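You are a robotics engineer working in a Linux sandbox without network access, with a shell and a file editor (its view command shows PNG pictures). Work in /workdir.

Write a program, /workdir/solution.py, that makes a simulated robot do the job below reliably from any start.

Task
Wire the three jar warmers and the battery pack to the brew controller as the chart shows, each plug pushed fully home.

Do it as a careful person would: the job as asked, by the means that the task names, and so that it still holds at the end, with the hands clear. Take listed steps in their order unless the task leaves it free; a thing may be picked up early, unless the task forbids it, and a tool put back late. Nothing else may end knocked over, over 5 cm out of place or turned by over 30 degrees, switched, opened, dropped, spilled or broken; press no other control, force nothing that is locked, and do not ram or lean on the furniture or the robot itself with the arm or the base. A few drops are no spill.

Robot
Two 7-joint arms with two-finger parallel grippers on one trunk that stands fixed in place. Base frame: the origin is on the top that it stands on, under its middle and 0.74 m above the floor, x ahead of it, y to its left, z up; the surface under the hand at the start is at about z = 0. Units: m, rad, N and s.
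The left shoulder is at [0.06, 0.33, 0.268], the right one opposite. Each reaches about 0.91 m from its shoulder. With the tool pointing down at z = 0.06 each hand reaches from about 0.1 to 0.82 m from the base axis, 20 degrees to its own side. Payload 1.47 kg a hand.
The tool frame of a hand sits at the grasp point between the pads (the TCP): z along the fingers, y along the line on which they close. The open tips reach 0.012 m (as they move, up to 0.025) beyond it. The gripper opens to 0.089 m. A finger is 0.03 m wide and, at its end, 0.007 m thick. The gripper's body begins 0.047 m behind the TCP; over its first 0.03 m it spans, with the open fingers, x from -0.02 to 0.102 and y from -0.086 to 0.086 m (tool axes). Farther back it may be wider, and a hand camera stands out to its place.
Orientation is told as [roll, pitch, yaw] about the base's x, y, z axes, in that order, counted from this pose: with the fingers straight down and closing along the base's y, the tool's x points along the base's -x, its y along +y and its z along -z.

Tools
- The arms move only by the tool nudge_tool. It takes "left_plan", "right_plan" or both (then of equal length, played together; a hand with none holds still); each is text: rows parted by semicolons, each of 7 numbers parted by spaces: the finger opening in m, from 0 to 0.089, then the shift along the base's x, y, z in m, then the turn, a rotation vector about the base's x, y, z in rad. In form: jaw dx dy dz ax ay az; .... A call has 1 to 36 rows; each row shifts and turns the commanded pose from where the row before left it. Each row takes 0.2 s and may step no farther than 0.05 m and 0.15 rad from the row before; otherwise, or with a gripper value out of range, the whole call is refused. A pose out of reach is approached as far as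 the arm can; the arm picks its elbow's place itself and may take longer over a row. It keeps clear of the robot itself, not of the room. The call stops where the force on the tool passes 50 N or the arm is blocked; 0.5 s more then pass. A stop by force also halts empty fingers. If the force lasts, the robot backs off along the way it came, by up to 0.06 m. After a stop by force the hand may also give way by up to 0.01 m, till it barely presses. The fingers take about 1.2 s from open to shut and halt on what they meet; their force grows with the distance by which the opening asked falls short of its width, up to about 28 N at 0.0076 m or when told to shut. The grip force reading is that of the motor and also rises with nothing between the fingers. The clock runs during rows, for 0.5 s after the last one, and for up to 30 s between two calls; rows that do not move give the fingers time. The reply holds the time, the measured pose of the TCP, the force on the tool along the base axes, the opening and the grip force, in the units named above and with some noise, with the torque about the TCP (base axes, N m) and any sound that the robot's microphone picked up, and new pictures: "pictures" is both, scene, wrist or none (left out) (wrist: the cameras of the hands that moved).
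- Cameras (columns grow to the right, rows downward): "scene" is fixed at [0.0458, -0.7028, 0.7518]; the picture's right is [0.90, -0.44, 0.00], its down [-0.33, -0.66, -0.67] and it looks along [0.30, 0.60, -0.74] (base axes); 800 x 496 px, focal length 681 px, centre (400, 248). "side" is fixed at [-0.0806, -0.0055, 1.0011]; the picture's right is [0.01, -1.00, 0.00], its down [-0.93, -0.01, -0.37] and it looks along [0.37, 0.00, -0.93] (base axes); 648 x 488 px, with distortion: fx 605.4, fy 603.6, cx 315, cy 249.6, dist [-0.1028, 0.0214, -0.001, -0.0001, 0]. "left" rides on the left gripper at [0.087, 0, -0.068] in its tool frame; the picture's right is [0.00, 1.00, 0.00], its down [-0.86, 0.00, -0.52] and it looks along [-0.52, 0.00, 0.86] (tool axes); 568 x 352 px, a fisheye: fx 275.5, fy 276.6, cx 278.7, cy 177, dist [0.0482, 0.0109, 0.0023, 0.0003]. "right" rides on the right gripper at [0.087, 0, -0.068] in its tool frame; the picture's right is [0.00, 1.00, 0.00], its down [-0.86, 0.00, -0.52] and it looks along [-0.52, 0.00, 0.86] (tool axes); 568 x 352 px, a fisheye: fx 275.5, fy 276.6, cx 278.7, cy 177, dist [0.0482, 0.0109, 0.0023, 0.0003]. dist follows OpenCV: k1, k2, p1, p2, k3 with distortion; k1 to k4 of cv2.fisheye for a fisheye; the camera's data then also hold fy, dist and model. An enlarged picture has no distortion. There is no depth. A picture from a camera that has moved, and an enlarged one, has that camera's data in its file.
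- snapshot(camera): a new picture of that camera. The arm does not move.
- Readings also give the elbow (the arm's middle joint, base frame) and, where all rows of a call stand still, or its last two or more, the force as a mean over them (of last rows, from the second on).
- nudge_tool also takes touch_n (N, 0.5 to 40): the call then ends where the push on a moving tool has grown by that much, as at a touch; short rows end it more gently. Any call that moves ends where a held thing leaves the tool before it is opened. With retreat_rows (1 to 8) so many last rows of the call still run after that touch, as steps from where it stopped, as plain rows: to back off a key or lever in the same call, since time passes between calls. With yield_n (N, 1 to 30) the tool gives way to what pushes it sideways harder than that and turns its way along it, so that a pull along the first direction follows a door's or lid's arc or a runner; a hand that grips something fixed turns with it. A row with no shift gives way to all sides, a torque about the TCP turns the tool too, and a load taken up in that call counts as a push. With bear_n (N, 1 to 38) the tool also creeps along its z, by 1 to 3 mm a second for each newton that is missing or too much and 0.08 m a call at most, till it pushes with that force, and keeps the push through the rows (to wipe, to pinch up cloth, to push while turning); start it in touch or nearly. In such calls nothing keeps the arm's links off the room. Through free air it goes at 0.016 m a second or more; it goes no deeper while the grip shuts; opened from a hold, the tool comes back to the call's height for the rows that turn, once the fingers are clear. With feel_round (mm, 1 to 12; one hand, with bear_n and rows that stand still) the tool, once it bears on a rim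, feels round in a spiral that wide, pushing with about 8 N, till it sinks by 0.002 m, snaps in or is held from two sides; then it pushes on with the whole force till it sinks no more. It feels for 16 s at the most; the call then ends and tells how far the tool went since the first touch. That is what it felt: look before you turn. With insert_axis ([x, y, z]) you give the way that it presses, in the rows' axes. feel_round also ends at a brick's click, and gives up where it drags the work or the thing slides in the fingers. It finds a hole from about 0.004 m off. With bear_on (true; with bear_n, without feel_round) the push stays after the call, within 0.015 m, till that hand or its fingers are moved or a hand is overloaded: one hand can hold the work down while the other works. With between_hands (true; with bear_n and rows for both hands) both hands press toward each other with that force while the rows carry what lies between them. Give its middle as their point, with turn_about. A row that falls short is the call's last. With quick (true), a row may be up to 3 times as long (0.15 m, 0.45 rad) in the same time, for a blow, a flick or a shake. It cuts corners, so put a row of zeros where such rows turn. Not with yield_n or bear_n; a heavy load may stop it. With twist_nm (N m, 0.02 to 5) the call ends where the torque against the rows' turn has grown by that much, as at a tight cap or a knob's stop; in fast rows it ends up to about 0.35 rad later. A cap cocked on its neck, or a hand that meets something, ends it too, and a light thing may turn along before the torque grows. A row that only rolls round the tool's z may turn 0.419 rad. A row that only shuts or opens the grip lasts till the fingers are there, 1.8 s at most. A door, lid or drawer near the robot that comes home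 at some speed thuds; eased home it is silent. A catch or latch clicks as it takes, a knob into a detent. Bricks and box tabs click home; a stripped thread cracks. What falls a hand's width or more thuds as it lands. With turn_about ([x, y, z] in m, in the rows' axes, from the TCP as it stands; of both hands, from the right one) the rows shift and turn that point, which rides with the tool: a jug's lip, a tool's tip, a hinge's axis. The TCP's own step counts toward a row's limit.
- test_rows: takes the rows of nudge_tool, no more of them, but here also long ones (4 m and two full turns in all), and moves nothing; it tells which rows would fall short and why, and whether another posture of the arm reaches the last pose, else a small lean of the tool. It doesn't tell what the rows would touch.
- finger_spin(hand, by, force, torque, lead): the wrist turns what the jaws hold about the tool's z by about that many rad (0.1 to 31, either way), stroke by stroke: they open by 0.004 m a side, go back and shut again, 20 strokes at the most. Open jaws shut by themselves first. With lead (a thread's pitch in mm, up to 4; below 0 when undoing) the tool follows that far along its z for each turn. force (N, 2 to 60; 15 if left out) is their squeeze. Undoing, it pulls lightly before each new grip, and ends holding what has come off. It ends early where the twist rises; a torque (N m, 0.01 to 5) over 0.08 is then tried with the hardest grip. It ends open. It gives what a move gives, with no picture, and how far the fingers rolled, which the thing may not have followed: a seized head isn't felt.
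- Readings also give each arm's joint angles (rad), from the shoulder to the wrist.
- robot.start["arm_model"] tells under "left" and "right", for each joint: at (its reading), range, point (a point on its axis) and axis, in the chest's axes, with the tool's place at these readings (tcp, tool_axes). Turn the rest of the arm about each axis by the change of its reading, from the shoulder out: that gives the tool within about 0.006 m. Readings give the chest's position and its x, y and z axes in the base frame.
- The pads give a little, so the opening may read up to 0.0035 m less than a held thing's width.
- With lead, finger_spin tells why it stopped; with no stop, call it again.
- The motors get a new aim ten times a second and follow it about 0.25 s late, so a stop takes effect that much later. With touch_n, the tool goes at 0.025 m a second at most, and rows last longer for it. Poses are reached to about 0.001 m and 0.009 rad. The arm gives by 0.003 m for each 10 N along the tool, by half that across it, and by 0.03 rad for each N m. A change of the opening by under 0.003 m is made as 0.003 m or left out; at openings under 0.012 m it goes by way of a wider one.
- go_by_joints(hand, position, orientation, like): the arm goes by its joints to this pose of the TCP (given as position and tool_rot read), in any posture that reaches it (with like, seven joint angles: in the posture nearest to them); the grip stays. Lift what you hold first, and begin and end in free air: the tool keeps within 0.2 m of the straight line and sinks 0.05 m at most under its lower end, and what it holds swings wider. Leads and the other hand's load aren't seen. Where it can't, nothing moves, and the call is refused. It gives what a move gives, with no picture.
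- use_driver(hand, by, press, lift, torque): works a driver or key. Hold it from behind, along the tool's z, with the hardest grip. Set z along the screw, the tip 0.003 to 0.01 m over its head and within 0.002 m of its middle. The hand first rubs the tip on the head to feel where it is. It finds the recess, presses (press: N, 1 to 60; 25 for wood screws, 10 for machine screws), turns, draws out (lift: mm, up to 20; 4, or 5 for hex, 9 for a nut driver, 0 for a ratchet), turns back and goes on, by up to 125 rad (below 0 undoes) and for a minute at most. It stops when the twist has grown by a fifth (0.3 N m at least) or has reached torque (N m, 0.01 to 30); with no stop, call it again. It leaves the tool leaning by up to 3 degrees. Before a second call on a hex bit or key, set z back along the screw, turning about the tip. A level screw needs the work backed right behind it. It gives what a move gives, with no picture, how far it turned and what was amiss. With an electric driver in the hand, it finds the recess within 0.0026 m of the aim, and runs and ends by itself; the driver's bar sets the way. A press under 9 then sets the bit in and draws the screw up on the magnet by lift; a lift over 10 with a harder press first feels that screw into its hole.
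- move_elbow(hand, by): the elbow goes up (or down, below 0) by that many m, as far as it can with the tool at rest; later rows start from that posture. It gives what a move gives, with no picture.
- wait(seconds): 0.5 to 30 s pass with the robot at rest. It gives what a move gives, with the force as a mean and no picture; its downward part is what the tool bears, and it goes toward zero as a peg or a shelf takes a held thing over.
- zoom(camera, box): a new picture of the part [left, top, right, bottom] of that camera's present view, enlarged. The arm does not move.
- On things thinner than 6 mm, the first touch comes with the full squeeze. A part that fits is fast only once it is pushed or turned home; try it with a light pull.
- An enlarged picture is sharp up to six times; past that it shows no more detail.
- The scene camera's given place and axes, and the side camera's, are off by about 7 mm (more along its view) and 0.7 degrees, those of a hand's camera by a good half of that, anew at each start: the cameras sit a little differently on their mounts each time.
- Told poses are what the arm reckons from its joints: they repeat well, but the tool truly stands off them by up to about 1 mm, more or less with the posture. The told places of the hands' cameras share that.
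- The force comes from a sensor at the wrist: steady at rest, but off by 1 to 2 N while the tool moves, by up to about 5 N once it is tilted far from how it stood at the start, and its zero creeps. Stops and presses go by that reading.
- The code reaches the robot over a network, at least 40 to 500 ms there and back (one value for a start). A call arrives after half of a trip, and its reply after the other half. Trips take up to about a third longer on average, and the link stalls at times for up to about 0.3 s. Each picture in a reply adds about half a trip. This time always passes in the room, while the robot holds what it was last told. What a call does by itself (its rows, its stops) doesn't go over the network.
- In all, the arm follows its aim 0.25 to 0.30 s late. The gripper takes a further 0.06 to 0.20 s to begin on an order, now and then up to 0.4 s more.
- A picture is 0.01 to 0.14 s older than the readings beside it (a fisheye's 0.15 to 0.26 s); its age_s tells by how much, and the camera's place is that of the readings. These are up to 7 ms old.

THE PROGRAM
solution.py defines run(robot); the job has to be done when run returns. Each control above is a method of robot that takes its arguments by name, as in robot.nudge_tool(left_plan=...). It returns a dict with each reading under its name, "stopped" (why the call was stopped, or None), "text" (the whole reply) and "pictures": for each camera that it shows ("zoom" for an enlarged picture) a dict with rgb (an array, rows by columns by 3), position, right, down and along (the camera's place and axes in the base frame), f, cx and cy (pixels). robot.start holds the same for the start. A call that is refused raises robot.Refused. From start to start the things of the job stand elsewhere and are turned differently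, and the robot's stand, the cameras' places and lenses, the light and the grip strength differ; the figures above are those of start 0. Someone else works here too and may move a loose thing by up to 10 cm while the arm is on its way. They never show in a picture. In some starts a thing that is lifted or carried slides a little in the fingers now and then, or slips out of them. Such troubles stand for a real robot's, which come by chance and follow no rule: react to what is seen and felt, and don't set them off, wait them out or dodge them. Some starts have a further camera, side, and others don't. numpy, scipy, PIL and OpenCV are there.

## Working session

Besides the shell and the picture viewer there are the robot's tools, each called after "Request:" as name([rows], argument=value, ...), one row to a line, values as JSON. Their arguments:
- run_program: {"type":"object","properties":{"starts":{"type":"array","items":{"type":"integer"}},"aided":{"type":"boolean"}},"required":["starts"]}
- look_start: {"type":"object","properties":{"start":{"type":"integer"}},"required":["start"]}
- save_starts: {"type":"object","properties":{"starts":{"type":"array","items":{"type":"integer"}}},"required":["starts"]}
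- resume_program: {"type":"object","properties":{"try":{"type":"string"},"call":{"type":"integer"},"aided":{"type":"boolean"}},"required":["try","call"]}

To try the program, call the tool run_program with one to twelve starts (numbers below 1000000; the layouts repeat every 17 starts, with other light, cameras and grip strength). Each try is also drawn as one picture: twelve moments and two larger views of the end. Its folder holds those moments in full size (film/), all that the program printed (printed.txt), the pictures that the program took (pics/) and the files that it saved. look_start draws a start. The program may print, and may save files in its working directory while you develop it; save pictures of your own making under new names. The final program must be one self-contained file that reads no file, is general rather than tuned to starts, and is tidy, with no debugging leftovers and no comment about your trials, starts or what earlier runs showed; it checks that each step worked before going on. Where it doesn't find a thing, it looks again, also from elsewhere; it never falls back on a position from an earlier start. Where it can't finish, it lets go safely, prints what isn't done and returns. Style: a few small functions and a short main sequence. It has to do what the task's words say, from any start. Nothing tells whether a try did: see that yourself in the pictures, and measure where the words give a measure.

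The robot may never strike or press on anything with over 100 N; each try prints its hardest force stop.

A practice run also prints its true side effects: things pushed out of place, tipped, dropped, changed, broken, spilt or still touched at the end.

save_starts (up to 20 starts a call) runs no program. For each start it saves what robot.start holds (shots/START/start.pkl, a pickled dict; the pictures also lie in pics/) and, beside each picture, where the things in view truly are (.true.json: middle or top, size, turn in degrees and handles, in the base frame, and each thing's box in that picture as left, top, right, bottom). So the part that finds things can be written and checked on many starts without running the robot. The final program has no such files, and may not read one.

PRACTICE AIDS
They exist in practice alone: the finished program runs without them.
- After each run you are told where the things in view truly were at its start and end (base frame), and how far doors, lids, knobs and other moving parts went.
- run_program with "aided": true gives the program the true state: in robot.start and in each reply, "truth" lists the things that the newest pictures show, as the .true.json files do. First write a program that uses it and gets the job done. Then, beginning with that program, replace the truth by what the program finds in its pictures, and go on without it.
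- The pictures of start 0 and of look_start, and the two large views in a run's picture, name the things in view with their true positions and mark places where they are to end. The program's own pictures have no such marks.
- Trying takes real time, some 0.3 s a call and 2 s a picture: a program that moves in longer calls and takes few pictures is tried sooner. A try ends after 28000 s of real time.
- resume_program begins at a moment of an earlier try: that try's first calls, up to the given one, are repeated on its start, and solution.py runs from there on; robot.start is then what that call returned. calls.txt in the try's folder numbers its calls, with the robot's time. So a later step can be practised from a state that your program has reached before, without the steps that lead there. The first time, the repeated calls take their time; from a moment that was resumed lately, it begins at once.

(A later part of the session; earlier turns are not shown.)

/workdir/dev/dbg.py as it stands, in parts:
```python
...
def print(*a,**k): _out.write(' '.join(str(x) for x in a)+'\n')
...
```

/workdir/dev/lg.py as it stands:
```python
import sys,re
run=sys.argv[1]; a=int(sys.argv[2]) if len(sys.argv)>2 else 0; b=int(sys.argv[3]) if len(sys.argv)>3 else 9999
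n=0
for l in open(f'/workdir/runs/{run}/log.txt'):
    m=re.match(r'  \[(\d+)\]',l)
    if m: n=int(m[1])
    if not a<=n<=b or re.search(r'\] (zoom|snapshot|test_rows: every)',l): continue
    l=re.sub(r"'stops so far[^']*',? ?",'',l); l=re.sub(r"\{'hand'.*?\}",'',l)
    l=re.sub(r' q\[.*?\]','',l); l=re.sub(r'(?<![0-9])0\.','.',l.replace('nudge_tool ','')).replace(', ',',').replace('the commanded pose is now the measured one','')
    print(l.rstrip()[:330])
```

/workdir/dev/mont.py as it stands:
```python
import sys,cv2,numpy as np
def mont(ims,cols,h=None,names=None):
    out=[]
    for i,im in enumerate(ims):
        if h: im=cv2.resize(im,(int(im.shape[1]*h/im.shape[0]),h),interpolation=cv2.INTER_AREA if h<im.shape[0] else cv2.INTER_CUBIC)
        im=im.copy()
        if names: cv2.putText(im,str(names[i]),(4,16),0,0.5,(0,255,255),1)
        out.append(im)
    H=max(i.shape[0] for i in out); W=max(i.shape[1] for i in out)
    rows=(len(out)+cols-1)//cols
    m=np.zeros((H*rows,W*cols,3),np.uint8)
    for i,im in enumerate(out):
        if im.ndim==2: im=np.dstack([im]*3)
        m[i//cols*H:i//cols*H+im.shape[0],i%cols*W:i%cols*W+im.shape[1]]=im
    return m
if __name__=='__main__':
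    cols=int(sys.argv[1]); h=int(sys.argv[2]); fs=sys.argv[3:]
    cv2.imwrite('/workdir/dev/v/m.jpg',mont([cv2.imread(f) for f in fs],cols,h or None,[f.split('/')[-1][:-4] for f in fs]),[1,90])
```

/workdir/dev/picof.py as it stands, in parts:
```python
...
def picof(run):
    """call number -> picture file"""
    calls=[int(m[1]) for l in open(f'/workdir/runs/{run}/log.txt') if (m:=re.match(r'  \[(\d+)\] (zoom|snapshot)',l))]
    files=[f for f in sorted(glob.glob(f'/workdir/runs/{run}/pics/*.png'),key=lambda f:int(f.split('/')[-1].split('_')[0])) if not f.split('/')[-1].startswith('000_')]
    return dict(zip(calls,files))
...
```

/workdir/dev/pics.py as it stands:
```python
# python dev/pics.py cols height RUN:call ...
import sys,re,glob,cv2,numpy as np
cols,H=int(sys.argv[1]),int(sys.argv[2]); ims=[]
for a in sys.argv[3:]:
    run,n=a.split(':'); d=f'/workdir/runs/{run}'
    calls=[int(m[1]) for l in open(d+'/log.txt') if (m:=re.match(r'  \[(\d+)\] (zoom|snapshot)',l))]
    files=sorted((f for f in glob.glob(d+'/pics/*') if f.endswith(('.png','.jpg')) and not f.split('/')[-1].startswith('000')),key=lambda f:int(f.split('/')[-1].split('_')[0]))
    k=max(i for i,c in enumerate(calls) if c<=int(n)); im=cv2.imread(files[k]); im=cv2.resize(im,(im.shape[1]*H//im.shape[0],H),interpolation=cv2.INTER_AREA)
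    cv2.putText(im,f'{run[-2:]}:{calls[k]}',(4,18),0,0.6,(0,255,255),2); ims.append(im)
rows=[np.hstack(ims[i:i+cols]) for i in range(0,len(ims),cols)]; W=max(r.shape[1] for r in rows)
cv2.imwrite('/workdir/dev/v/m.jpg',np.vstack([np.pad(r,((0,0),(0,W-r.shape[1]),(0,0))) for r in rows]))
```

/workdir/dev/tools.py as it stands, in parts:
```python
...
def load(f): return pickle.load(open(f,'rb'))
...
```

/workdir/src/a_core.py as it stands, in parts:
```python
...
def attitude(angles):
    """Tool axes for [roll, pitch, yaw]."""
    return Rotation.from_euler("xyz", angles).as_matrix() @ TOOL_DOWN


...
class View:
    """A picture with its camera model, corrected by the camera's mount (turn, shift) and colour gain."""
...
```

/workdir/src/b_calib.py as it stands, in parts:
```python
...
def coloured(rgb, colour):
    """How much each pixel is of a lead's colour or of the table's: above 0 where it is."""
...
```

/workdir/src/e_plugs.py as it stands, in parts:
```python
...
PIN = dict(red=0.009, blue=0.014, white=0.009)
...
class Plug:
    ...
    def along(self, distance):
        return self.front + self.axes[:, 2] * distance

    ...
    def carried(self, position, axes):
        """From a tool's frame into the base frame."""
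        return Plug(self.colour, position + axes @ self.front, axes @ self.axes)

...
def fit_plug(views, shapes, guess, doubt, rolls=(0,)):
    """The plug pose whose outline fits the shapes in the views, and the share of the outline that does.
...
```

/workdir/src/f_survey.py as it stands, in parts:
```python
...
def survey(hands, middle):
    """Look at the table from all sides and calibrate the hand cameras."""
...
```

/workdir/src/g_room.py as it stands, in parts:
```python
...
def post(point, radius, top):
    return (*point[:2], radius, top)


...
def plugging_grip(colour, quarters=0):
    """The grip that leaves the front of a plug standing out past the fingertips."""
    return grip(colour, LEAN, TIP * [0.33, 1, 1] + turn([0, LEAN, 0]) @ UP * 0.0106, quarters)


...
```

View /workdir/dev/v/m.jpg

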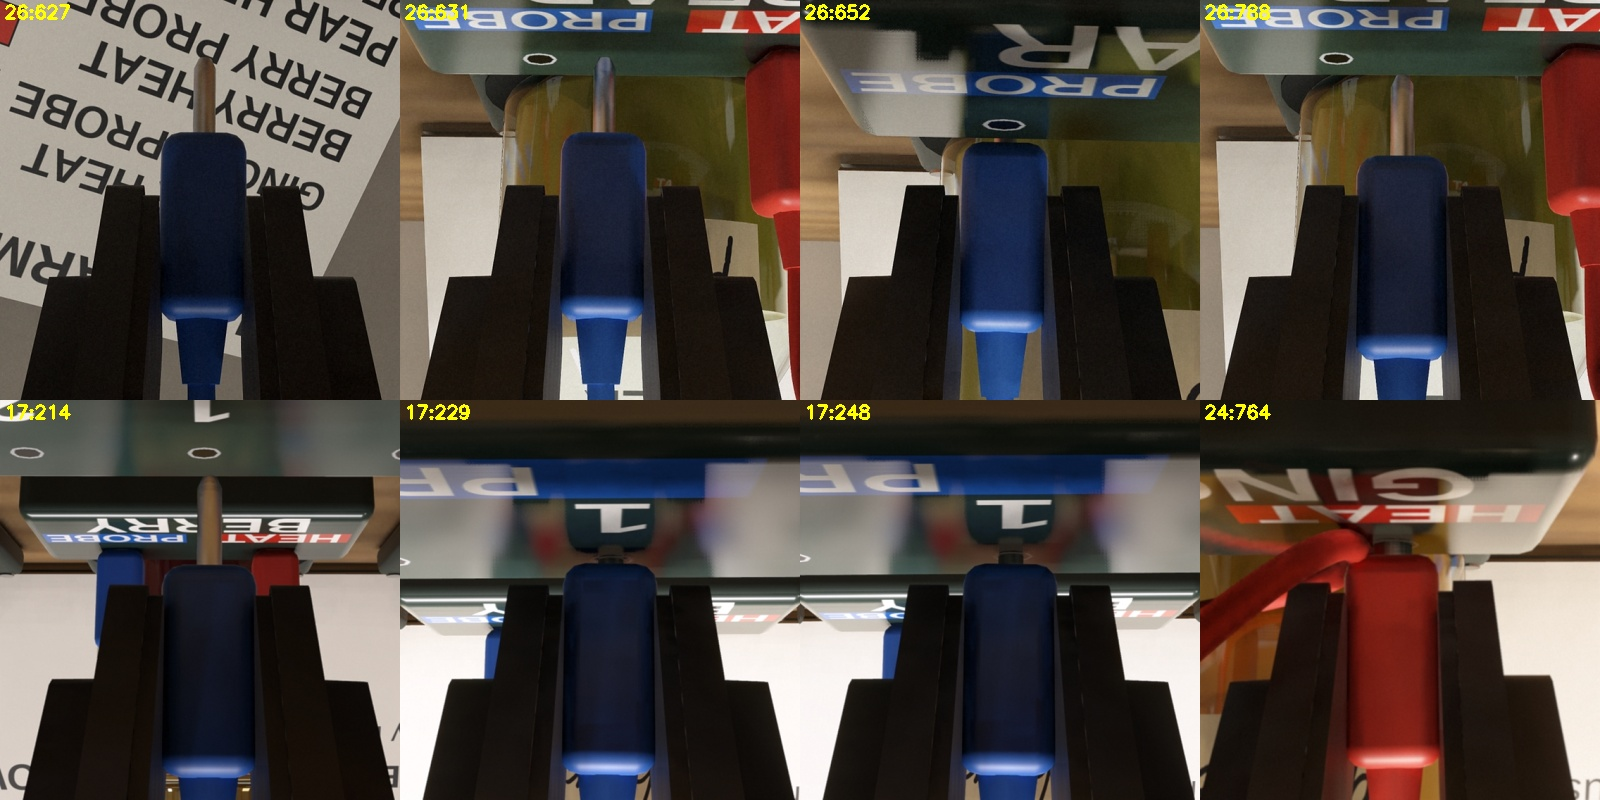

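```bash
cd /workdir/dev && cat off.py picof.py; cat > t16.py <<'E'
# in-hand pose from the hover picture vs. what the insertion found
import sys,re,json,pickle,glob
from off import *
from picof import picof
from multiprocessing import Pool
def nums(s): return [float(x) for x in re.findall(r'-?\d+\.\d*(?:e[-+]?\d+)?',s)]
def cases(run):
    P=picof(run); S=pickle.load(open(f'/workdir/runs/{run}/survey.pkl','rb')); pose={}; out=[]; cur=None
    for l in open(f'/workdir/runs/{run}/log.txt'):
        for m in re.finditer(r' ([LR]) p(\[.*?\]) r(\[.*?\])',l): pose[m[1]]=(np.array(eval(m[2])),np.array(eval(m[3])))
        m=re.match(r'GRIP (\w+) (\w+) (\w+) call (\d+) width (\S+)',l)
        if m:
            k=int(m[2]=='right')
            c=dict(run=run,kind=m[1],hand=m[2],colour=m[3],call=int(m[4]),width=float(m[5]),pose=pose['LR'[k]],pic=P[int(m[4])],mount=S['mounts'][k],gain=S['gains'][k])
            if m[1]=='hover': cur=c
            elif m[1] in('pressed','jammed'): cur['end']=c; c['off']=nums(l.split('front-socket')[1]); out.append(cur)
        elif l.startswith('  level'): cur['level']=nums(l)[2]*1000
    return out
def view_of(c):
    d=json.load(open(c['pic'][:-4]+'.json')); d['rgb']=cv2.imread(c['pic'])[...,::-1]
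    return View(d,c['mount'],c['gain'])
def measure(c):
    v=view_of(c); q=int(c['colour']=='white' and c['width']<0.014)
    plug=plugging_grip(c['colour'],q).carried(c['pose'][0],attitude(c['pose'][1]))
    doubt=np.array([0.01,0.01,0.01,0.05,0.05,0.02])
    f,fit=fit_plug([v],[coloured(v.rgb,c['colour'])],plug,doubt)
    d=f.along(PIN[c['colour']])-plug.along(PIN[c['colour']])
    return d*1000,fit,f.axes[:,2]-plug.axes[:,2]
def job(c): return measure(c),measure(c['end'])
if __name__=='__main__':
    C=[c for r in sorted(glob.glob('/workdir/runs/032*')) for c in cases(r.split('/')[-1])]
    pickle.dump(C,open('v/seat.pkl','wb'))
    R=Pool(8).map(job,C); pickle.dump(R,open('v/seatR.pkl','wb'))
    np.set_printoptions(precision=1,suppress=True)
    for col in('red','blue','white'):
        A=np.array([[*r[0][0],r[0][1],c['level'],*c['end']['off'],*r[1][0],r[1][1]] for c,r in zip(C,R) if c['colour']==col and c['end']['kind']=='pressed'])
        print(col,len(A),'fit',np.percentile(A[:,3],[5,25,50]).round(2).tolist())
        for name,a,b in(('x',A[:,0],A[:,5]),('y',A[:,1],A[:,6]),('z',A[:,2],A[:,4]),('zend',A[:,10],A[:,7])):
            print('  ',name,'meas %.2f+-%.2f'%(a.mean(),a.std()),'obs %.2f+-%.2f'%(b.mean(),b.std()),'sum %.2f+-%.2f'%((a+b).mean(),(a+b).std()))
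E
nproc; time python t16.py
```

```text
import sys,glob,json,os,time,pickle
sys.path.insert(0,'/workdir/dev')
from mont import mont
for f in sorted(glob.glob("/workdir/src/[a-y]*.py")): exec(compile(open(f).read(),f,'exec'))
np.set_printoptions(precision=4,suppress=True,linewidth=200)
def pic(f):
    f=f.replace('.png','').replace('.json','')
    d=json.load(open(f+'.json')); d={k:(np.array(v) if isinstance(v,list) else v) for k,v in d.items()}
    d['rgb']=cv2.imread(f+'.png')[:,:,::-1].copy(); return d
def zooms(run): return [pic(f) for f in sorted(glob.glob(f'/workdir/runs/{run}*/pics/*_zoom.png'))]
def show(ims,cols,h=None,names=None,rgb=True):
    ims=[(np.clip(i,0,255).astype(np.uint8) if i.dtype!=bool else i.astype(np.uint8)*255) for i in ims]
    ims=[(np.dstack([i]*3) if i.ndim==2 else i[:,:,::-1]).copy() for i in ims]
    cv2.imwrite('/workdir/dev/v/m.jpg',mont(ims,cols,h,names),[1,90])
def draw(view,plug,im=None,col=(255,255,0),k=1):
    im=np.clip(view.rgb,0,255).astype(np.uint8) if im is None else im
    at,rim=plug.outline(view)
    for p in at[rim]: cv2.circle(im,tuple(np.round((p+0.5)*k-0.5).astype(int).tolist()),1,col,-1)
    a,b=[tuple(np.round((view.pixels(plug.along(d))+0.5)*k-0.5).astype(int).tolist()) for d in (0,PIN[plug.colour])]
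    cv2.line(im,a,b,(0,255,0),1); return im
def crop(view,plug,size=0.07,out=280):
    c=view.pixels(plug.along(-0.012)); h=size/2*view.focal[0]/np.linalg.norm(plug.front-view.origin); k=out/2/h
    im=cv2.warpAffine(np.clip(view.rgb,0,255).astype(np.uint8),np.array([[k,0,out/2-k*c[0]],[0,k,out/2-k*c[1]]]),(out,out),flags=cv2.INTER_CUBIC)
    at,rim=plug.outline(view)
    T=lambda p: tuple(np.round((p-c)*k+out/2).astype(int).tolist())
    for p in at[rim]: cv2.circle(im,T(p),1,(255,255,0),-1)
    cv2.line(im,T(view.pixels(plug.front)),T(view.pixels(plug.along(PIN[plug.colour]))),(0,255,0),1)
    return im

def run7(s):
    own=np.array([0,1,0,0,0,0,1,1,0,1,0,1]); M=pickle.load(open('/workdir/dev/mounts7.pkl','rb'))[s]
    z=zooms(f'007_start{s}')
    va=[View(p,M[o]) for p,o in zip(z,own)]
    G=[balance([v for i,v in enumerate(va) if own[i]==h and i not in(4,5)]) for h in (0,1)]
    return [View(p,M[o],G[o]) for p,o in zip(z,own)],G
def run9(s,name='009'):
    S=pickle.load(open(f'/workdir/runs/{name}_start{s}/survey.pkl','rb')); z=zooms(f'{name}_start{s}')
    own=[0,1]*6+[0]*(len(z)-16)+[0,1,0,1]
    ds=[Device(f,*d) for f,d in zip((CONTROLLER,BATTERY,WARMER,WARMER,WARMER),S['devices'])]
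    return [View(p,S['mounts'][o],S['gains'][o]) for p,o in zip(z,own)],ds,S
import glob,re
def picof(run):
    """call number -> picture file"""
    calls=[int(m[1]) for l in open(f'/workdir/runs/{run}/log.txt') if (m:=re.match(r'  \[(\d+)\] (zoom|snapshot)',l))]
    files=[f for f in sorted(glob.glob(f'/workdir/runs/{run}/pics/*.png'),key=lambda f:int(f.split('/')[-1].split('_')[0])) if not f.split('/')[-1].startswith('000_')]
    return dict(zip(calls,files))
if __name__=='__main__':
    import sys,cv2
    from mont import mont
    P=picof(sys.argv[1]); cs=[int(c) for c in sys.argv[4:]]
    cv2.imwrite('/workdir/dev/v/m.jpg',mont([cv2.imread(P[c]) for c in cs],int(sys.argv[2]),int(sys.argv[3]),cs),[1,90])
2
red 69 fit [0.8, 0.95, 1.0]
   x meas 2.60+-2.81 obs 0.15+-1.06 sum 2.75+-2.99
   y meas -0.10+-1.26 obs -0.36+-0.66 sum -0.46+-1.47
   z meas -0.10+-0.97 obs 0.33+-0.93 sum 0.22+-1.10
   zend meas -0.34+-0.92 obs -0.12+-0.98 sum -0.46+-1.18
blue 72 fit [0.52, 0.8, 1.0]
   x meas 4.89+-4.50 obs 0.53+-1.19 sum 5.42+-4.71
   y meas -0.26+-1.57 obs -0.20+-0.70 sum -0.46+-1.90
   z meas 0.18+-0.83 obs -0.15+-0.79 sum 0.03+-1.03
   zend meas -0.05+-0.96 obs -0.09+-0.90 sum -0.14+-1.18
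white 22 fit [0.0, 0.0, 0.0]
   x meas -2.28+-7.23 obs -0.15+-1.29 sum -2.43+-6.82
   y meas 0.43+-2.26 obs 0.15+-0.86 sum 0.58+-2.18
   z meas 5.03+-7.33 obs 0.23+-1.27 sum 5.26+-7.12
   zend meas 2.32+-1.62 obs 0.34+-1.23 sum 2.66+-1.19
real	0m20.541s
user	0m36.071s
sys	0m2.868s
```

```bash
cd /workdir && python dev/lg.py 032_start117 215 230 | cut -c1-150 | grep -v pushed; python dev/lg.py 032_start125 775 786 | cut -c1-150 | grep -v pushed; python dev/pl.py 032_start120 JAM | cut -c1-200
```

```text
  [215] t=528.6 R p[.2793,-.0469,.0781] r[.003,-.732,-.002] f[-.2,-.3,-.1] m[-.01,-.04,.02] w.0133/28.0 {'touch_n': 7} ["stopped in row 14 (right hand
  level [-.0264  .0008 -.0013]
  [216] t=529.8 R p[.2784,-.0476,.0812] r[-.004,-.724,.003] f[.2,-.2,-1.1] m[.0,-.07,.02] w.0127/27.8
  [217] t=532.7 R p[.3143,-.0479,.0809] r[.003,-.731,-.003] f[.1,-.2,-1.1] m[.0,-.07,.02] w.0127/27.9
  [218] t=534.5 R p[.3055,-.0481,.0811] r[.003,-.731,-.003] f[.2,-.1,-1.2] m[-.01,-.09,.01] w.0127/28.2
  [219] t=537.4 R p[.3062,-.0476,.0723] r[-.003,-.733,.002] f[1.2,.2,-2.5] m[.01,-.08,.02] w.0127/28.2 {'touch_n': 7} ["stopped in row 10 (right hand)
  touched [ .0006 -.0001 -.007 ]
  [220] t=538.8 R p[.3062,-.0476,.0719] r[-.002,-.736,-.002] f[.6,-.6,3.7] m[.02,-.11,.04] w.0127/27.4
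  [221] t=540.1 R p[.3063,-.0475,.0701] r[-.003,-.736,.0] f[-.3,-1.2,6.4] m[-.06,-.12,.0] w.0127/27.6
  [222] t=541.5 R p[.3061,-.0474,.0688] r[-.007,-.738,.0] f[-1.9,-3.1,12.3] m[-.14,-.12,-.03] w.0127/28.5
  [223] t=542.8 R p[.306,-.0471,.0667] r[-.007,-.742,.0] f[-1.0,-2.8,13.5] m[-.11,-.14,-.01] w.0127/27.7
  [224] t=544.2 R p[.3059,-.0475,.0651] r[-.003,-.745,-.002] f[.7,-1.9,13.3] m[-.08,-.25,.0] w.0127/28.3  ['heard: snap']
  [225] t=545.5 R p[.3058,-.0473,.0637] r[-.003,-.751,-.005] f[-5.4,-7.1,26.8] m[-.14,-.36,-.07] w.0127/27.8
  [226] t=546.8 R p[.3051,-.0488,.0649] r[.014,-.731,-.007] f[11.3,12.7,-21.3] m[.36,-.18,.18] w.0133/27.9 {'touch_n': 40}
  [227] t=548.1 R p[.3054,-.0475,.0641] r[-.011,-.733,.0] f[-7.3,-6.1,20.9] m[-.19,-.01,-.05] w.0133/27.5 {'touch_n': 40}
  [228] t=549.3 R p[.3054,-.0483,.0659] r[.011,-.73,-.007] f[7.1,8.6,-15.4] m[.32,-.13,.12] w.0133/28.1 {'touch_n': 40}
  eased [-.0003 -.0003 -.0135] [  6.8   8.7 -14.6] 2.1999999999999935
GRIP jammed right blue call 229 width .0133 truth None ('front-socket',[-.3,-.4,.5])
  [230] t=552.9 R p[.304,-.0506,.1064] r[-.005,-.729,-.002] f[.1,-.3,-1.1] m[.01,-.08,.03] w.0133/27.7 {'touch_n': 40} ['heard: pop']
  [775] t=1813.1 R p[.2704,-.2382,.0679] r[-.003,-.751,-3.14] f[.5,1.0,-.8] m[-.03,.12,.03] w.0168/27.9 {'bear_n': 12,'feel_round': 6,'insert_axis': [
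  felt [-.002   .001  -.0063] [-.003 -.751 -3.14 ] True
  [776] t=1814.9 R p[.2695,-.238,.0682] r[.0,-.731,3.14] f[-.3,.8,-.8] m[-.07,.12,.05] w.0168/28.3 {'touch_n': 25}
  [777] t=1816.1 R p[.2696,-.238,.0682] r[.0,-.733,3.142] f[-.2,1.1,5.6] m[-.04,.17,.04] w.0168/28.5
  [778] t=1817.3 R p[.2699,-.2381,.067] r[-.002,-.731,-3.14] f[-1.6,.8,12.2] m[-.1,.31,.05] w.0168/27.9
  [779] t=1818.5 R p[.2697,-.2381,.0659] r[-.002,-.731,-3.142] f[-2.2,1.0,15.3] m[-.12,.33,.03] w.0168/27.9
  [780] t=1819.7 R p[.2696,-.2379,.0655] r[.003,-.732,3.138] f[-1.8,-.8,22.2] m[-.24,.35,.02] w.0168/27.9  ['heard: snap']
  [781] t=1820.7 R p[.2692,-.238,.0659] r[.002,-.719,3.14] f[2.6,-.6,-.6] m[-.19,-.06,.06] w.0168/27.5 {'touch_n': 40}
  [782] t=1821.7 R p[.2691,-.2381,.066] r[-.003,-.717,-3.141] f[2.8,1.8,-1.9] m[-.09,-.07,.03] w.0168/28.3 {'touch_n': 40}
  [783] t=1822.6 R p[.2692,-.2381,.066] r[-.002,-.721,-3.141] f[2.4,1.8,-1.4] m[-.1,-.03,.03] w.0168/28.0 {'touch_n': 40}
  eased [-.002   .0011 -.0086] [ 2.2  1.2 -.4] .5000000000000004
GRIP jammed right white call 784 width .0168 truth None ('front-socket',[-2.1,1.1,.4])
  [785] t=1825.8 R p[.269,-.2383,.1054] r[-.003,-.726,-3.14] f[.1,.4,-1.2] m[-.05,.12,.02] w.0168/27.6 {'touch_n': 40} ['heard: pop']
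  [786] t=1827.6 R p[.2478,-.2508,.105] r[.004,-.716,3.138] f[.0,.5,-1.3] m[-.05,.11,.03] w.0168/27.9
== 2_start120 12 ok
612 l r None L(-26,-1)-.3 T-1.3 F(.3,-1.9,-7.8) -7.6/4 -7.6/13 -7.9/18 -9.4/20s -9.5/22s E1.50 JAM None
630 l r None L(-19,-15)-.7 T-1.8 F(.3,-1.6,-7.5) -7.4/1 -7.5/12 -7.9/18 -8.8/20s -9.3/22s E1.80 JAM None
648 l r None L(-19,11)-.6 T-6.2 -6.2/-0 -6.3/8 -7.0/10 -7.7/15 -8.5/19 -9.5/23s E1.90 JAM None
665 l r None L(-12,-2)-.7 T-5.1 -5.1/0 -5.4/7 -6.9/11 -7.5/16 -8.1/20 -9.4/20sm.09 -9.5/22s E1.60 JAM None
683 l r None L(-26,11)-.5 T-5.5 -5.5/-0 -5.7/7 -6.4/9 -7.7/15 -8.7/19s -8.8/20s -9.3/20sm.09 -9.7/24s E1.20 JAM None
702 l r None L(-25,-15).2 T-5.8 -5.8/0 -5.9/8 -7.0/12 -7.7/15 -9.0/18s -9.2/21s -9.9/23s E1.70 JAM None
745 l r None L(-26,-0).4 T-.5 F(.9,-1.1,-6.4)x -6.5/7 -6.9/16 -7.3/23 -7.6/27 -7.5/31 E.40 JAM None
763 l r None L(-19,-15)-.3 T-5.4 -5.4/0 -5.4/6 -6.3/10 -6.7/14 -7.7/19 -9.0/20s -9.3/23s E1.20 JAM None
781 l r None L(-18,12)-.2 T-5.7 -5.7/0 -5.7/7 -6.2/10m.10 -7.2/16 -7.4/18 -8.0/24 -8.4/27 -8.5/33m.09 -10.1/4s -10.0/9s -10.4/16sm.10 -10.8/17s -11.0/22sm.11 -11.1/25sm.10 E.50 JAM None
806 l r None L(-12,-2)-3.5 T-8.6 -8.6/0 -8.7/7 -9.5/10 -10.1/14 -10.3/18 -10.5/24m.09 -10.7/31m.19 -11.0/32m.11 -11.1/38m.15 -11.2/37 -11.2/37m.14 -11.4/39m.10 E.90 JAM None
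829 l r None L(-27,11)-3.3 T-8.5 -8.5/0 -8.5/7 -9.3/11 -9.9/14 -10.7/18 -10.7/24 -10.9/29m.12 -11.2/37m.13 -11.2/36m.10 -11.2/36 -11.2/38m.14 -11.5/38m.14 -11.5/39 E1.10 JAM None
853 l r None L(-26,-15)-3.2 T-6.8 -6.8/0 -7.0/8 -7.7/11 -8.8/17 -9.3/21 -10.1/25 -11.7/29sm.10 E.50 JAM None
896 l r None L(-27,-0)-1.2 T-1.4 F(1.1,-1.3,-8.1) -8.0/0 -8.0/7 -8.2/14 -8.8/19 -9.1/21 -9.7/28s E.80 JAM None
915 l r None L(-18,-15)-1.9 T-7.1 -7.1/-0 -7.1/6 -7.6/9 -8.9/14 -9.3/17 -9.7/21 -9.8/28 -10.1/29s E1.30 JAM None
934 l r None L(-18,12)-2.1 T-7.3 -7.3/0 -7.2/6 -8.2/11 -8.4/14 -9.2/18 -10.1/21s -10.2/22sm.10 E.60 JAM None
952 l r None L(-11,-2)-2.2 T-7.3 -7.3/-0 -7.3/6 -8.0/9 -8.5/14 -9.4/17 -10.3/21sm.10 -10.4/22sm.12 E1.30 JAM None
970 l r None L(-25,12)-2.0 T-7.7 -7.7/-0 -7.7/6 -8.0/10 -8.7/15 -9.3/19 -9.4/22 -9.7/30m.09 -9.6/32 -10.7/34sm.18 E1.30 JAM None
990 l r None L(-24,-14)-2.2 T-7.7 -7.7/0 -7.8/6 -8.6/9 -9.3/13 -9.8/17 -10.2/23 -10.4/27 -10.4/32 -10.4/36 -10.5/37m.12 -10.5/37 -10.5/37m.10 E1.30 JAM None
1038 l r None L(-27,0)-.9 T-2.4 F(1.1,-.8,-7.9) -7.6/1 -7.6/10 -7.6/14 -8.0/18 -9.5/21s -9.7/22s -9.8/21s -10.0/23s E1.10 JAM None
1059 l r None L(-19,-15)-.7 T-6.0 -6.0/0 -5.9/6 -6.9/9 -7.4/13 -8.0/17 -8.7/23 -8.9/27 -9.0/30 -8.9/28 -8.9/32 E1.10 JAM None
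1080 l r None L(-18,12)-.9 T-5.9 -5.9/1m.12 -6.1/7m.11 -6.9/10 -7.3/14 -8.4/19 -9.8/21s -9.9/20s -10.0/26sm.11 E.90 JAM None
1099 l r None L(-12,-1)-1.0 T-6.1 -6.1/0 -6.1/8 -6.8/9 -7.5/13 -8.2/17 -9.7/19s -9.8/20s -9.9/23s E.70 JAM None
1118 l r None L(-26,12)-1.0 T-5.5 -5.5/0 -5.5/6 -6.6/9 -7.7/14 -8.1/17 -10.0/20s -10.1/22s E1.30 JAM None
1136 l r None L(-25,-15)-.9 T-6.3 -6.3/-0 -6.3/6 -7.0/9 -7.9/14 -8.5/18 -8.8/24 -8.8/30 -8.8/34 -9.2/38m.11 -9.2/35 -9.2/39s E.90 JAM None
```

```bash
cd /workdir && python dev/pl.py 032 ' OK ' > dev/v/ok.txt; python - <<'E'
import re,numpy as np
rows=[]
for l in open('/workdir/dev/v/ok.txt'):
    if l.startswith('=='): run=l.split()[1][-3:]; continue
    t=l.split(); col=t[2]; L=float(re.search(r'L\(.*?\)(\S+)',l)[1]); E=float(re.search(r'E(-?\.?\d+\.?\d*)',l)[1])
    st=[(float(a),float(b),s=='s') for a,b,s in re.findall(r' (-?\d*\.\d)/(-?\d+)(s?)',l)]
    pre=[f for z,f,s in st if not s]; post=[x for x in st if x[2]]
    pin=14 if col=='b' else 9
    rows.append((run,t[0],col,L,round(L-st[-1][0]-pin,1),E,max(pre) if pre else 0,post[0][1],round(post[0][0]-post[-1][0],1)))
for col in 'rbw':
    A=np.array([r[3:] for r in rows if r[2]==col]); print(col,len(A))
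    for k,n in enumerate('level over E preF firstF creep'.split()): print('   ',n,np.percentile(A[:,k],[0,3,10,50,90,97,100]).round(2))
for r in rows:
    if r[4]<-0.3 or r[5]>0.35 or r[7]>21: print(r)
E
```

```text
r 69
    level [-1.7  -1.3  -0.72  0.2   1.52  1.9   3.  ]
    over [-1.   -0.38  0.2   0.5   0.8   1.19  2.  ]
    E [0.  0.  0.  0.2 0.3 0.3 0.4]
    preF [ 0.   0.   8.8 15.  21.  22.  27. ]
    firstF [ 0.  1.  9. 14. 17. 18. 26.]
    creep [-0.1   0.    0.    0.5   1.22  1.5   1.7 ]
b 72
    level [-2.4  -1.69 -1.2   0.    0.79  1.1   1.5 ]
    over [-0.5  -0.4  -0.3  -0.1   0.2   0.39  2.1 ]
    E [0.  0.  0.1 0.2 0.2 0.3 0.4]
    preF [ 0.    0.    8.   15.5  21.9  22.87 26.  ]
    firstF [-2.    0.13  8.   14.   18.9  20.   23.  ]
    creep [-0.1   0.    0.    0.2   1.2   1.39  1.7 ]
w 22
    level [-1.7  -1.64 -1.29  0.25  1.98  2.45  2.7 ]
    over [-0.7  -0.45 -0.3  -0.1   0.2   0.3   0.3 ]
    E [0.   0.06 0.1  0.2  0.3  0.3  0.3 ]
    preF [12.   12.63 15.   16.   21.   24.11 26.  ]
    firstF [10.   10.63 11.   13.5  20.9  23.37 24.  ]
    creep [-0.1  -0.04  0.    0.15  1.1   1.24  1.3 ]
('116', '218', 'w', 2.3, -0.2, 0.2, 21.0, 23.0, 0.0)
('116', '640', 'b', 0.8, -0.2, 0.1, 22.0, 22.0, 0.2)
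('118', '526', 'b', 0.0, -0.4, 0.4, 13.0, 11.0, 0.2)
('119', '312', 'r', 0.1, -1.0, 0.2, 0, 1.0, 0.1)
('120', '422', 'b', -0.3, -0.4, 0.3, 22.0, 18.0, 0.0)
('121', '322', 'r', 0.1, -0.8, 0.2, 21.0, 16.0, 1.7)
('121', '429', 'b', -0.0, -0.4, 0.2, 15.0, 16.0, 0.9)
('121', '801', 'w', -1.2, -0.2, 0.2, 19.0, 24.0, 0.0)
('123', '633', 'r', -0.0, 0.5, 0.4, 11.0, 10.0, 1.1)
('124', '415', 'b', -0.4, -0.5, 0.2, 13.0, 11.0, 0.4)
('124', '747', 'r', 1.9, -0.4, 0.4, 27.0, 26.0, 0.0)
('125', '498', 'b', -1.5, -0.4, 0.0, 18.0, 17.0, 1.2)
('126', '955', 'w', -1.3, -0.7, 0.2, 16.0, 20.0, 0.2)
('127', '505', 'b', -1.7, -0.3, 0.1, 23.0, 23.0, 0.0)
```

```bash
cd /workdir && grep -n 'TROUBLE\|^PICK\|^WIRE' runs/032_start120/log.txt | cut -c1-170 | sed -n 12,50p; python dev/lg.py 032_start120 1150 1260 | grep -v 'pushed\|eased' | cut -c1-210 | head -70
```

```text
755:WIRE red lead 2 [('left', 5, 0), ('right', 0, 0)] picker left call 570
981:TROUBLE a plug would not go home 719
1225:TROUBLE a plug would not go home 870
1451:TROUBLE a plug would not go home 1012
1683:TROUBLE a plug would not go home 1157
1690:TROUBLE2 the lead has to be taken up anew 1163
1714:TROUBLE2 the lead has moved 1186
1737:TROUBLE2 the lead has moved 1208
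1760:PICK right white [ 0.3967 -0.2907  0.0305] [-0.0001  0.4497 -1.6236] 0.338 0.062 False [-1.0633 -1.0202 -0.0362]
1767:TROUBLE2 a plug slipped out of the right hand 1236
1790:TROUBLE2 the lead has moved 1258
1813:PICK right white [ 0.3657 -0.2899  0.0305] [-0.0004  0.4495 -1.2372] 0.347 0.079 False [ 0.4965 -2.2475 -0.0425]
1820:WIRE power lead [('left', 0, 0), ('right', -180, 0)] picker right call 1286
1843:TROUBLE the cord has caught on a hand 1305
1996:TROUBLE2 the lead has moved 1423
2019:TROUBLE2 the lead has moved 1445
2042:TROUBLE2 the lead has moved 1467
2065:TROUBLE2 the lead has moved 1489
2088:TROUBLE2 the lead has moved 1511
2111:TROUBLE2 the lead has moved 1533
2134:TROUBLE2 the lead has moved 1555
2157:TROUBLE2 the lead has moved 1577
  [1150] t=2205.0 L p[.4029,.0893,.059] r[.002,-.756,.091] f[-2.5,.6,35.6] m[.17,-.35,-.04] w.0131/27.9
  [1151] t=2206.0 L p[.4028,.0894,.0589] r[.0,-.759,.096] f[-1.8,1.9,40.0] m[.19,-.42,-.05] w.0131/27.8  ['heard: snap']
  [1152] t=2207.1 L p[.4027,.0893,.0595] r[.002,-.751,.089] f[8.6,-2.3,6.9] m[-.09,-.49,-.09] w.0127/27.8 {'touch_n': 40}
  [1153] t=2207.9 L p[.403,.0892,.0596] r[.003,-.745,.085] f[5.3,-1.3,5.9] m[-.08,-.32,-.09] w.0127/27.9 {'touch_n': 40}
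  [1154] t=2208.7 L p[.4032,.0892,.0598] r[.005,-.74,.084] f[4.6,-.7,1.7] m[-.1,-.28,-.09] w.0127/27.7 {'touch_n': 40}
GRIP jammed left red call 1155 width .0127 truth None ('front-socket',[.9,-1.3,.4])
  [1156] t=2211.6 L p[.4013,.091,.0976] r[.012,-.731,.08] f[-.8,.5,.4] m[-.05,-.02,-.06] w.0127/27.7 {'touch_n': 40} ['heard: pop']
  [1157] t=2214.6 L p[.4008,.0904,.1577] r[.012,-.731,.078] f[-.9,.4,.4] m[-.04,-.04,-.05] w.0127/28.2 {'touch_n': 10}
TROUBLE a plug would not go home 1157
  [1159] t=2216.1 L p[.4009,.0904,.1578] r[.012,-.731,.078] f[-.8,.4,.4] m[-.05,-.03,-.06] w.05/.0  ['heard: thud']
  [1160] t=2218.3 L p[.3615,.087,.2023] r[.012,-.733,.08] f[-.9,.4,.5] m[-.04,-.04,-.06] w.05/.0
  [1161] t=2222.1 L p[.3413,.1366,.26] r[.012,-.733,.08] f[-.8,.5,.4] m[-.05,-.03,-.06] w.05/.0
  [1162] t=2229.1 L p[.3301,.3999,.3594] r[.0,.002,1.576] f[-.7,.1,.0] m[-.02,-.08,.0] w.05/.0
  [1163] t=2230.0 go_by_joints L p[.3297,.4004,.3601] r[.0,.002,1.576] f[-.6,.1,.0] m[-.02,-.06,-.01] w.05/.1
TROUBLE2 the lead has to be taken up anew 1163
  [1165] t=2231.6 L p[.3298,.4003,.36] r[.0,.002,1.571] f[-.5,-.1,.1] m[.01,-.05,.0] w.0868/.1
  [1166] t=2233.7 L p[.3299,.3996,.42] r[.0,.002,1.571] f[-.6,-.1,-.3] m[.0,-.07,-.01] w.0868/.0
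  [1167] t=2237.6 L p[.3104,.4004,.4205] r[.0,.002,1.571] f[-.2,-.1,-.2] m[.02,.0,-.01] w.0868/.0
  [1168] t=2238.8 L p[.3294,.3997,.3593] r[.002,.002,1.571] f[-.4,.3,.1] m[-.05,-.04,.0] w.0868/.1
  [1169] t=2239.6 go_by_joints L p[.3298,.4005,.3604] r[.0,.002,1.571] f[-.4,.1,-.1] m[-.03,-.04,-.01] w.0868/.1
  [1170] t=2244.4 R p[.4341,-.3985,.4005] r[.003,.299,-1.569] f[1.3,.6,.0] m[-.1,.21,.05] w.0127/28.0
  [1171] t=2247.0 R p[.4337,-.3985,.2501] r[.002,.299,-1.569] f[1.4,.6,.4] m[-.13,.21,.05] w.0127/28.0
  [1172] t=2250.6 R p[.4339,-.318,.0596] r[.002,.299,-1.569] f[1.1,.5,.2] m[-.1,.18,.05] w.0127/27.7
  [1173] t=2252.2 R p[.435,-.3186,.0348] r[.002,.299,-1.569] f[1.6,.6,.9] m[-.15,.25,.06] w.0127/27.8 {'touch_n': 6}
  [1174] t=2253.4 R p[.435,-.3186,.0349] r[.002,.299,-1.569] f[1.5,.5,.9] m[-.13,.23,.06] w.0188/.0
  [1175] t=2255.2 R p[.435,-.319,.0844] r[.003,.299,-1.569] f[1.3,.4,.7] m[-.1,.2,.04] w.0188/.1
  [1176] t=2257.6 R p[.4337,-.3186,.2803] r[.003,.297,-1.569] f[1.4,.3,.4] m[-.08,.21,.04] w.0188/.2
  [1177] t=2258.8 go_by_joints R p[.3304,-.3998,.3599] r[.007,-.002,-1.569] f[.5,1.4,-.2] m[-.2,.08,-.01] w.0188/.0
  [1178] t=2259.6 go_by_joints L p[.3299,.4003,.3603] r[.0,.002,1.571] f[-.5,.2,-.1] m[-.04,-.06,-.01] w.0868/.1
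  [1179] t=2260.4 go_by_joints R p[.3305,-.4002,.36] r[.003,-.004,-1.567] f[.8,.5,-.3] m[-.09,.13,-.01] w.0188/.0
  [1180] t=2262.6 L p[.3097,.2695,.3467] r[.002,.541,1.571] f[-.8,.0,-.3] m[-.02,-.07,.05] w.0868/.2 R p[.3097,-.3673,.3469] r[-.007,.548,-1.574] f[1.8,.5,1.1] m[-.16,.25,.13] w.0887/.0
  [1183] t=2265.6 L p[.3304,.4009,.3597] r[-.005,.003,1.574] f[-.4,.2,-.2] m[-.03,-.04,-.01] w.0868/.1
  [1185] t=2268.2 R p[.4364,-.3175,.1804] r[.002,.45,-1.756] f[1.4,1.1,.7] m[-.21,.21,.07] w.0887/.1
TROUBLE2 the lead has moved 1186
  [1188] t=2269.5 L p[.3302,.4006,.3596] r[-.004,.003,1.574] f[-.5,.3,-.3] m[-.05,-.05,-.01] w.0868/.0
  [1189] t=2271.7 L p[.3302,.4001,.4196] r[-.005,.005,1.573] f[-.7,.1,-.2] m[-.03,-.08,-.01] w.0868/.1
  [1190] t=2274.3 L p[.3303,.4006,.4397] r[.003,.0,1.575] f[-.5,.1,-.3] m[-.02,-.05,-.01] w.0868/.1
  [1191] t=2278.2 L p[.3102,.4005,.4399] r[.003,.0,1.575] f[-.3,.2,.0] m[-.03,-.02,.0] w.0868/.2
  [1192] t=2279.6 L p[.3302,.3996,.3598] r[.0,-.002,1.565] f[-.6,.3,-.2] m[-.06,-.05,-.02] w.0868/.0
  [1193] t=2280.4 go_by_joints L p[.3301,.3997,.3601] r[-.002,-.002,1.565] f[-.5,.3,-.1] m[-.05,-.05,-.01] w.0868/.0
  [1194] t=2281.2 R p[.4364,-.3179,.1804] r[.002,.45,-1.758] f[1.4,1.4,.7] m[-.25,.22,.06] w.0887/.1
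  [1195] t=2283.4 R p[.432,-.3432,.2346] r[.002,.45,-1.758] f[1.6,1.2,.3] m[-.2,.23,.07] w.0887/.0
  [1196] t=2286.0 R p[.4316,-.3436,.2546] r[.0,.002,-1.757] f[.9,.8,-.4] m[-.13,.16,.0] w.0887/.1
  [1197] t=2289.8 R p[.4116,-.3431,.26] r[.0,.002,-1.757] f[1.1,1.1,-.2] m[-.16,.18,-.01] w.0887/.1
  [1198] t=2291.7 R p[.3294,-.4004,.3597] r[-.003,.004,-1.573] f[1.0,1.0,-.2] m[-.15,.17,-.01] w.0887/.2
  [1199] t=2292.5 go_by_joints R p[.3295,-.4003,.3597] r[-.003,.004,-1.573] f[1.0,1.0,.1] m[-.16,.16,-.01] w.0887/.1
  [1200] t=2293.4 go_by_joints L p[.3302,.3997,.3601] r[-.002,-.002,1.565] f[-.5,.3,-.1] m[-.06,-.03,-.01] w.0868/.0
  [1201] t=2294.2 go_by_joints R p[.3295,-.4002,.3597] r[-.003,.004,-1.573] f[.9,1.0,-.1] m[-.15,.16,.0] w.0887/.1
  [1202] t=2296.4 L p[.3099,.2703,.3465] r[.005,.545,1.574] f[-.9,.0,-.4] m[-.04,-.07,.05] w.0868/.0 R p[.3105,-.3674,.347] r[.007,.541,-1.567] f[2.1,.6,.8] m[-.14,.28,.14] w.0887/.1
  [1205] t=2299.5 L p[.3302,.4004,.3597] r[-.002,.002,1.574] f[-.2,.1,-.2] m[-.02,-.02,.0] w.0868/.1
  [1207] t=2302.1 R p[.4373,-.3155,.1793] r[.0,.265,-1.745] f[1.9,1.0,.4] m[-.19,.3,.06] w.0887/.0
TROUBLE2 the lead has moved 1208
  [1210] t=2303.4 L p[.3301,.4003,.3596] r[-.002,.002,1.574] f[-.3,.1,-.2] m[-.03,-.03,.0] w.0868/.0
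  [1211] t=2305.6 L p[.33,.4008,.42] r[-.002,.002,1.574] f[-.4,.3,-.3] m[-.04,-.02,-.01] w.0868/.0
  [1212] t=2308.2 L p[.3295,.4008,.44] r[-.002,.002,1.574] f[-.5,.1,-.1] m[-.03,-.04,-.01] w.0868/.0
  [1213] t=2312.1 L p[.3098,.401,.44] r[-.002,.002,1.574] f[-.4,.0,-.2] m[-.01,-.03,.0] w.0868/.0
  [1214] t=2313.4 L p[.3295,.3997,.3598] r[.003,.002,1.572] f[-.4,.4,.0] m[-.06,-.04,.0] w.0868/.0
  [1215] t=2314.2 go_by_joints L p[.3298,.4006,.36] r[.003,.002,1.572] f[-.5,.3,-.3] m[-.06,-.05,.0] w.0868/.1
  [1216] t=2315.1 R p[.4372,-.3156,.1796] r[.0,.267,-1.746] f[1.8,.8,.5] m[-.15,.28,.06] w.0887/.0
  [1217] t=2317.2 R p[.4341,-.3322,.2373] r[.002,.267,-1.746] f[1.5,1.0,.4] m[-.16,.23,.04] w.0887/.1
  [1218] t=2319.9 R p[.4343,-.3319,.257] r[-.005,-.004,-1.745] f[1.0,1.0,.3] m[-.18,.15,-.01] w.0887/.0
  [1219] t=2323.7 R p[.4143,-.3318,.2602] r[-.005,-.002,-1.747] f[.6,1.0,.1] m[-.16,.1,.0] w.0887/.0
  [1220] t=2325.7 R p[.3299,-.4001,.3597] r[.0,-.005,-1.573] f[1.0,.9,.1] m[-.15,.16,-.01] w.0887/.1
  [1221] t=2326.5 go_by_joints R p[.33,-.4002,.36] r[.004,.002,-1.572] f[1.1,1.1,.1] m[-.18,.18,.0] w.0887/.1
  [1222] t=2327.4 go_by_joints L p[.3298,.4007,.36] r[.003,.002,1.572] f[-.5,.4,-.1] m[-.06,-.05,-.01] w.0868/.0
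  [1223] t=2328.2 go_by_joints R p[.3302,-.4001,.3601] r[.004,.002,-1.572] f[.8,1.0,.0] m[-.15,.13,-.02] w.0887/.0
  [1224] t=2330.4 L p[.3103,.2701,.3471] r[-.004,.541,1.569] f[-.9,.1,-.2] m[-.04,-.08,.04] w.0868/.0 R p[.3096,-.3674,.3459] r[-.003,.545,-1.571] f[2.0,.6,.7] m[-.14,.28,.15] w.0887/.1
  [1227] t=2333.3 L p[.3296,.4002,.3599] r[.002,.005,1.572] f[-.3,.0,-.1] m[-.01,-.03,-.01] w.0868/.1
  [1229] t=2336.6 R p[.3981,-.2896,.1808] r[-.003,.452,-1.646] f[1.6,.8,.9] m[-.2,.24,.09] w.0887/.1
PICK right white [ .3967 -.2907  .0305] [-.0001  .4497 -1.6236] .338 .062 False [-1.0633 -1.0202 -.0362]
```

```bash
cd /workdir && python dev/lg.py 032_start120 1229 1237 | cut -c1-250;  python dev/lg.py 032_start120 1300 1312 | cut -c1-300; python dev/pics.py 3 450 032_start120:1182 032_start120:1186 032_start120:1423 032_start120:1306 032_start120:1237 032_start119:655
```

```text
  [1229] t=2336.6 R p[.3981,-.2896,.1808] r[-.003,.452,-1.646] f[1.6,.8,.9] m[-.2,.24,.09] w.0887/.1
PICK right white [ .3967 -.2907  .0305] [-.0001  .4497 -1.6236] .338 .062 False [-1.0633 -1.0202 -.0362]
  [1231] t=2339.3 R p[.3959,-.2911,.1005] r[.005,.447,-1.627] f[1.9,.9,.6] m[-.17,.27,.11] w.0308/.1
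  [1232] t=2340.9 R p[.3968,-.2908,.0462] r[-.005,.45,-1.622] f[1.6,.6,.8] m[-.14,.23,.1] w.0308/.1
  [1233] t=2342.5 R p[.3966,-.2911,.0311] r[.0,.45,-1.623] f[1.7,.6,.8] m[-.14,.24,.1] w.0308/.1 {'touch_n': 8}
  [1234] t=2343.9 R p[.3967,-.2912,.031] r[.002,.45,-1.625] f[2.1,.5,1.0] m[-.13,.27,.12] w.0173/27.7
  [1235] t=2346.1 R p[.3966,-.2902,.1113] r[.002,.45,-1.625] f[2.1,.6,.3] m[-.13,.29,.12] w.0173/28.0
  [1236] t=2348.9 R p[.3961,-.2903,.3415] r[.002,.447,-1.625] f[1.9,.8,.2] m[-.13,.27,.12] w.0/22.6  ['heard: thud','stopped in row 12 (right hand): the held thing left the tool; ']
TROUBLE2 a plug slipped out of the right hand 1236
  [1300] t=2468.5 L p[.3154,-.0116,.2577] r[-.092,-.834,.474] f[-.2,.7,.2] m[-.08,.02,-.08] w.0448/.0
  [1301] t=2470.1 L p[.3151,-.0126,.2576] r[-.093,-.836,.475] f[-.4,.6,.3] m[-.07,.0,-.09] w.0167/28.2
GRIP caught left white call 1302 width .0167 truth None
  [1303] t=2476.0 L p[.3181,.0012,.2839] r[-.002,-.731,.006] f[-.4,.6,-.1] m[-.06,-.03,-.07] w.0167/28.3 R p[.3287,.0345,.5959] r[.0,1.053,-1.58] f[2.5,.4,1.6] m[-.28,.21,.31] w.0173/28.1 {'touch_n': 12}
  [1304] t=2480.4 L p[.2982,.0764,.3258] r[-.004,-.267,-.009] f[-.3,-.6,-.1] m[.08,-.04,-.04] w.0167/28.1 R p[.2925,-.0395,.5445] r[-.003,.622,-.787] f[1.7,.7,.7] m[.01,.15,.08] w.0173/27.7 {'touch_n': 12}
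  [1305] t=2483.6 L p[.2905,.0865,.3673] r[.056,-.054,-.03] f[-.8,-3.7,-1.1] m[.45,-.07,-.15] w.0167/27.9 R p[.2813,-.066,.5007] r[.012,.431,-.401] f[2.5,3.6,.6] m[.17,.22,.1] w.0167/27.8 {'touch_n': 12} ["stopped in row 10 (left hand): the force on the tool changed by as much as was asked; the comm
TROUBLE the cord has caught on a hand 1305
  [1307] t=2490.3 L p[.3169,.0012,.2819] r[-.021,-.733,.003] f[-.8,.7,.5] m[-.06,-.02,-.08] w.0167/28.0 R p[.3309,.0307,.5965] r[-.009,1.052,-1.583] f[2.7,.8,1.5] m[-.32,.23,.33] w.0173/28.0 {'touch_n': 12}
  [1308] t=2494.7 L p[.2993,.0772,.3249] r[.004,-.262,.003] f[-.3,.1,-.5] m[-.02,-.05,-.02] w.0167/28.1 R p[.2932,-.0387,.5465] r[-.007,.63,-.792] f[1.5,-.5,.8] m[-.02,.13,.04] w.0167/28.0 {'touch_n': 12}
  [1309] t=2500.3 L p[.2865,.1081,.4191] r[-.003,.197,.002] f[-.2,.2,-.4] m[-.03,-.01,-.02] w.0167/27.6 R p[.2675,-.109,.4452] r[.002,.194,.007] f[.6,.8,-.3] m[-.11,.13,.02] w.0173/28.3 {'touch_n': 12}
  [1310] t=2505.6 L p[.2971,.0428,.5142] r[.002,.625,.784] f[-.2,-.2,-.9] m[-.01,.05,-.03] w.0167/27.6 R p[.2695,-.0762,.3394] r[.003,-.262,.002] f[1.3,1.5,.0] m[-.2,.2,-.06] w.0167/27.2 {'touch_n': 12}
  [1311] t=2510.3 L p[.3292,-.0398,.5648] r[-.002,1.054,1.571] f[-.6,-.4,-.7] m[-.01,.01,.05] w.0173/27.7 R p[.2839,-.0008,.2836] r[.005,-.731,-.007] f[1.6,2.9,.1] m[-.32,.15,-.3] w.0167/27.5 {'touch_n': 12}
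  [1312] t=2511.7 R p[.2838,-.0009,.2835] r[.005,-.731,-.007] f[1.6,3.1,-.3] m[-.35,.17,-.31] w.054/.1
```

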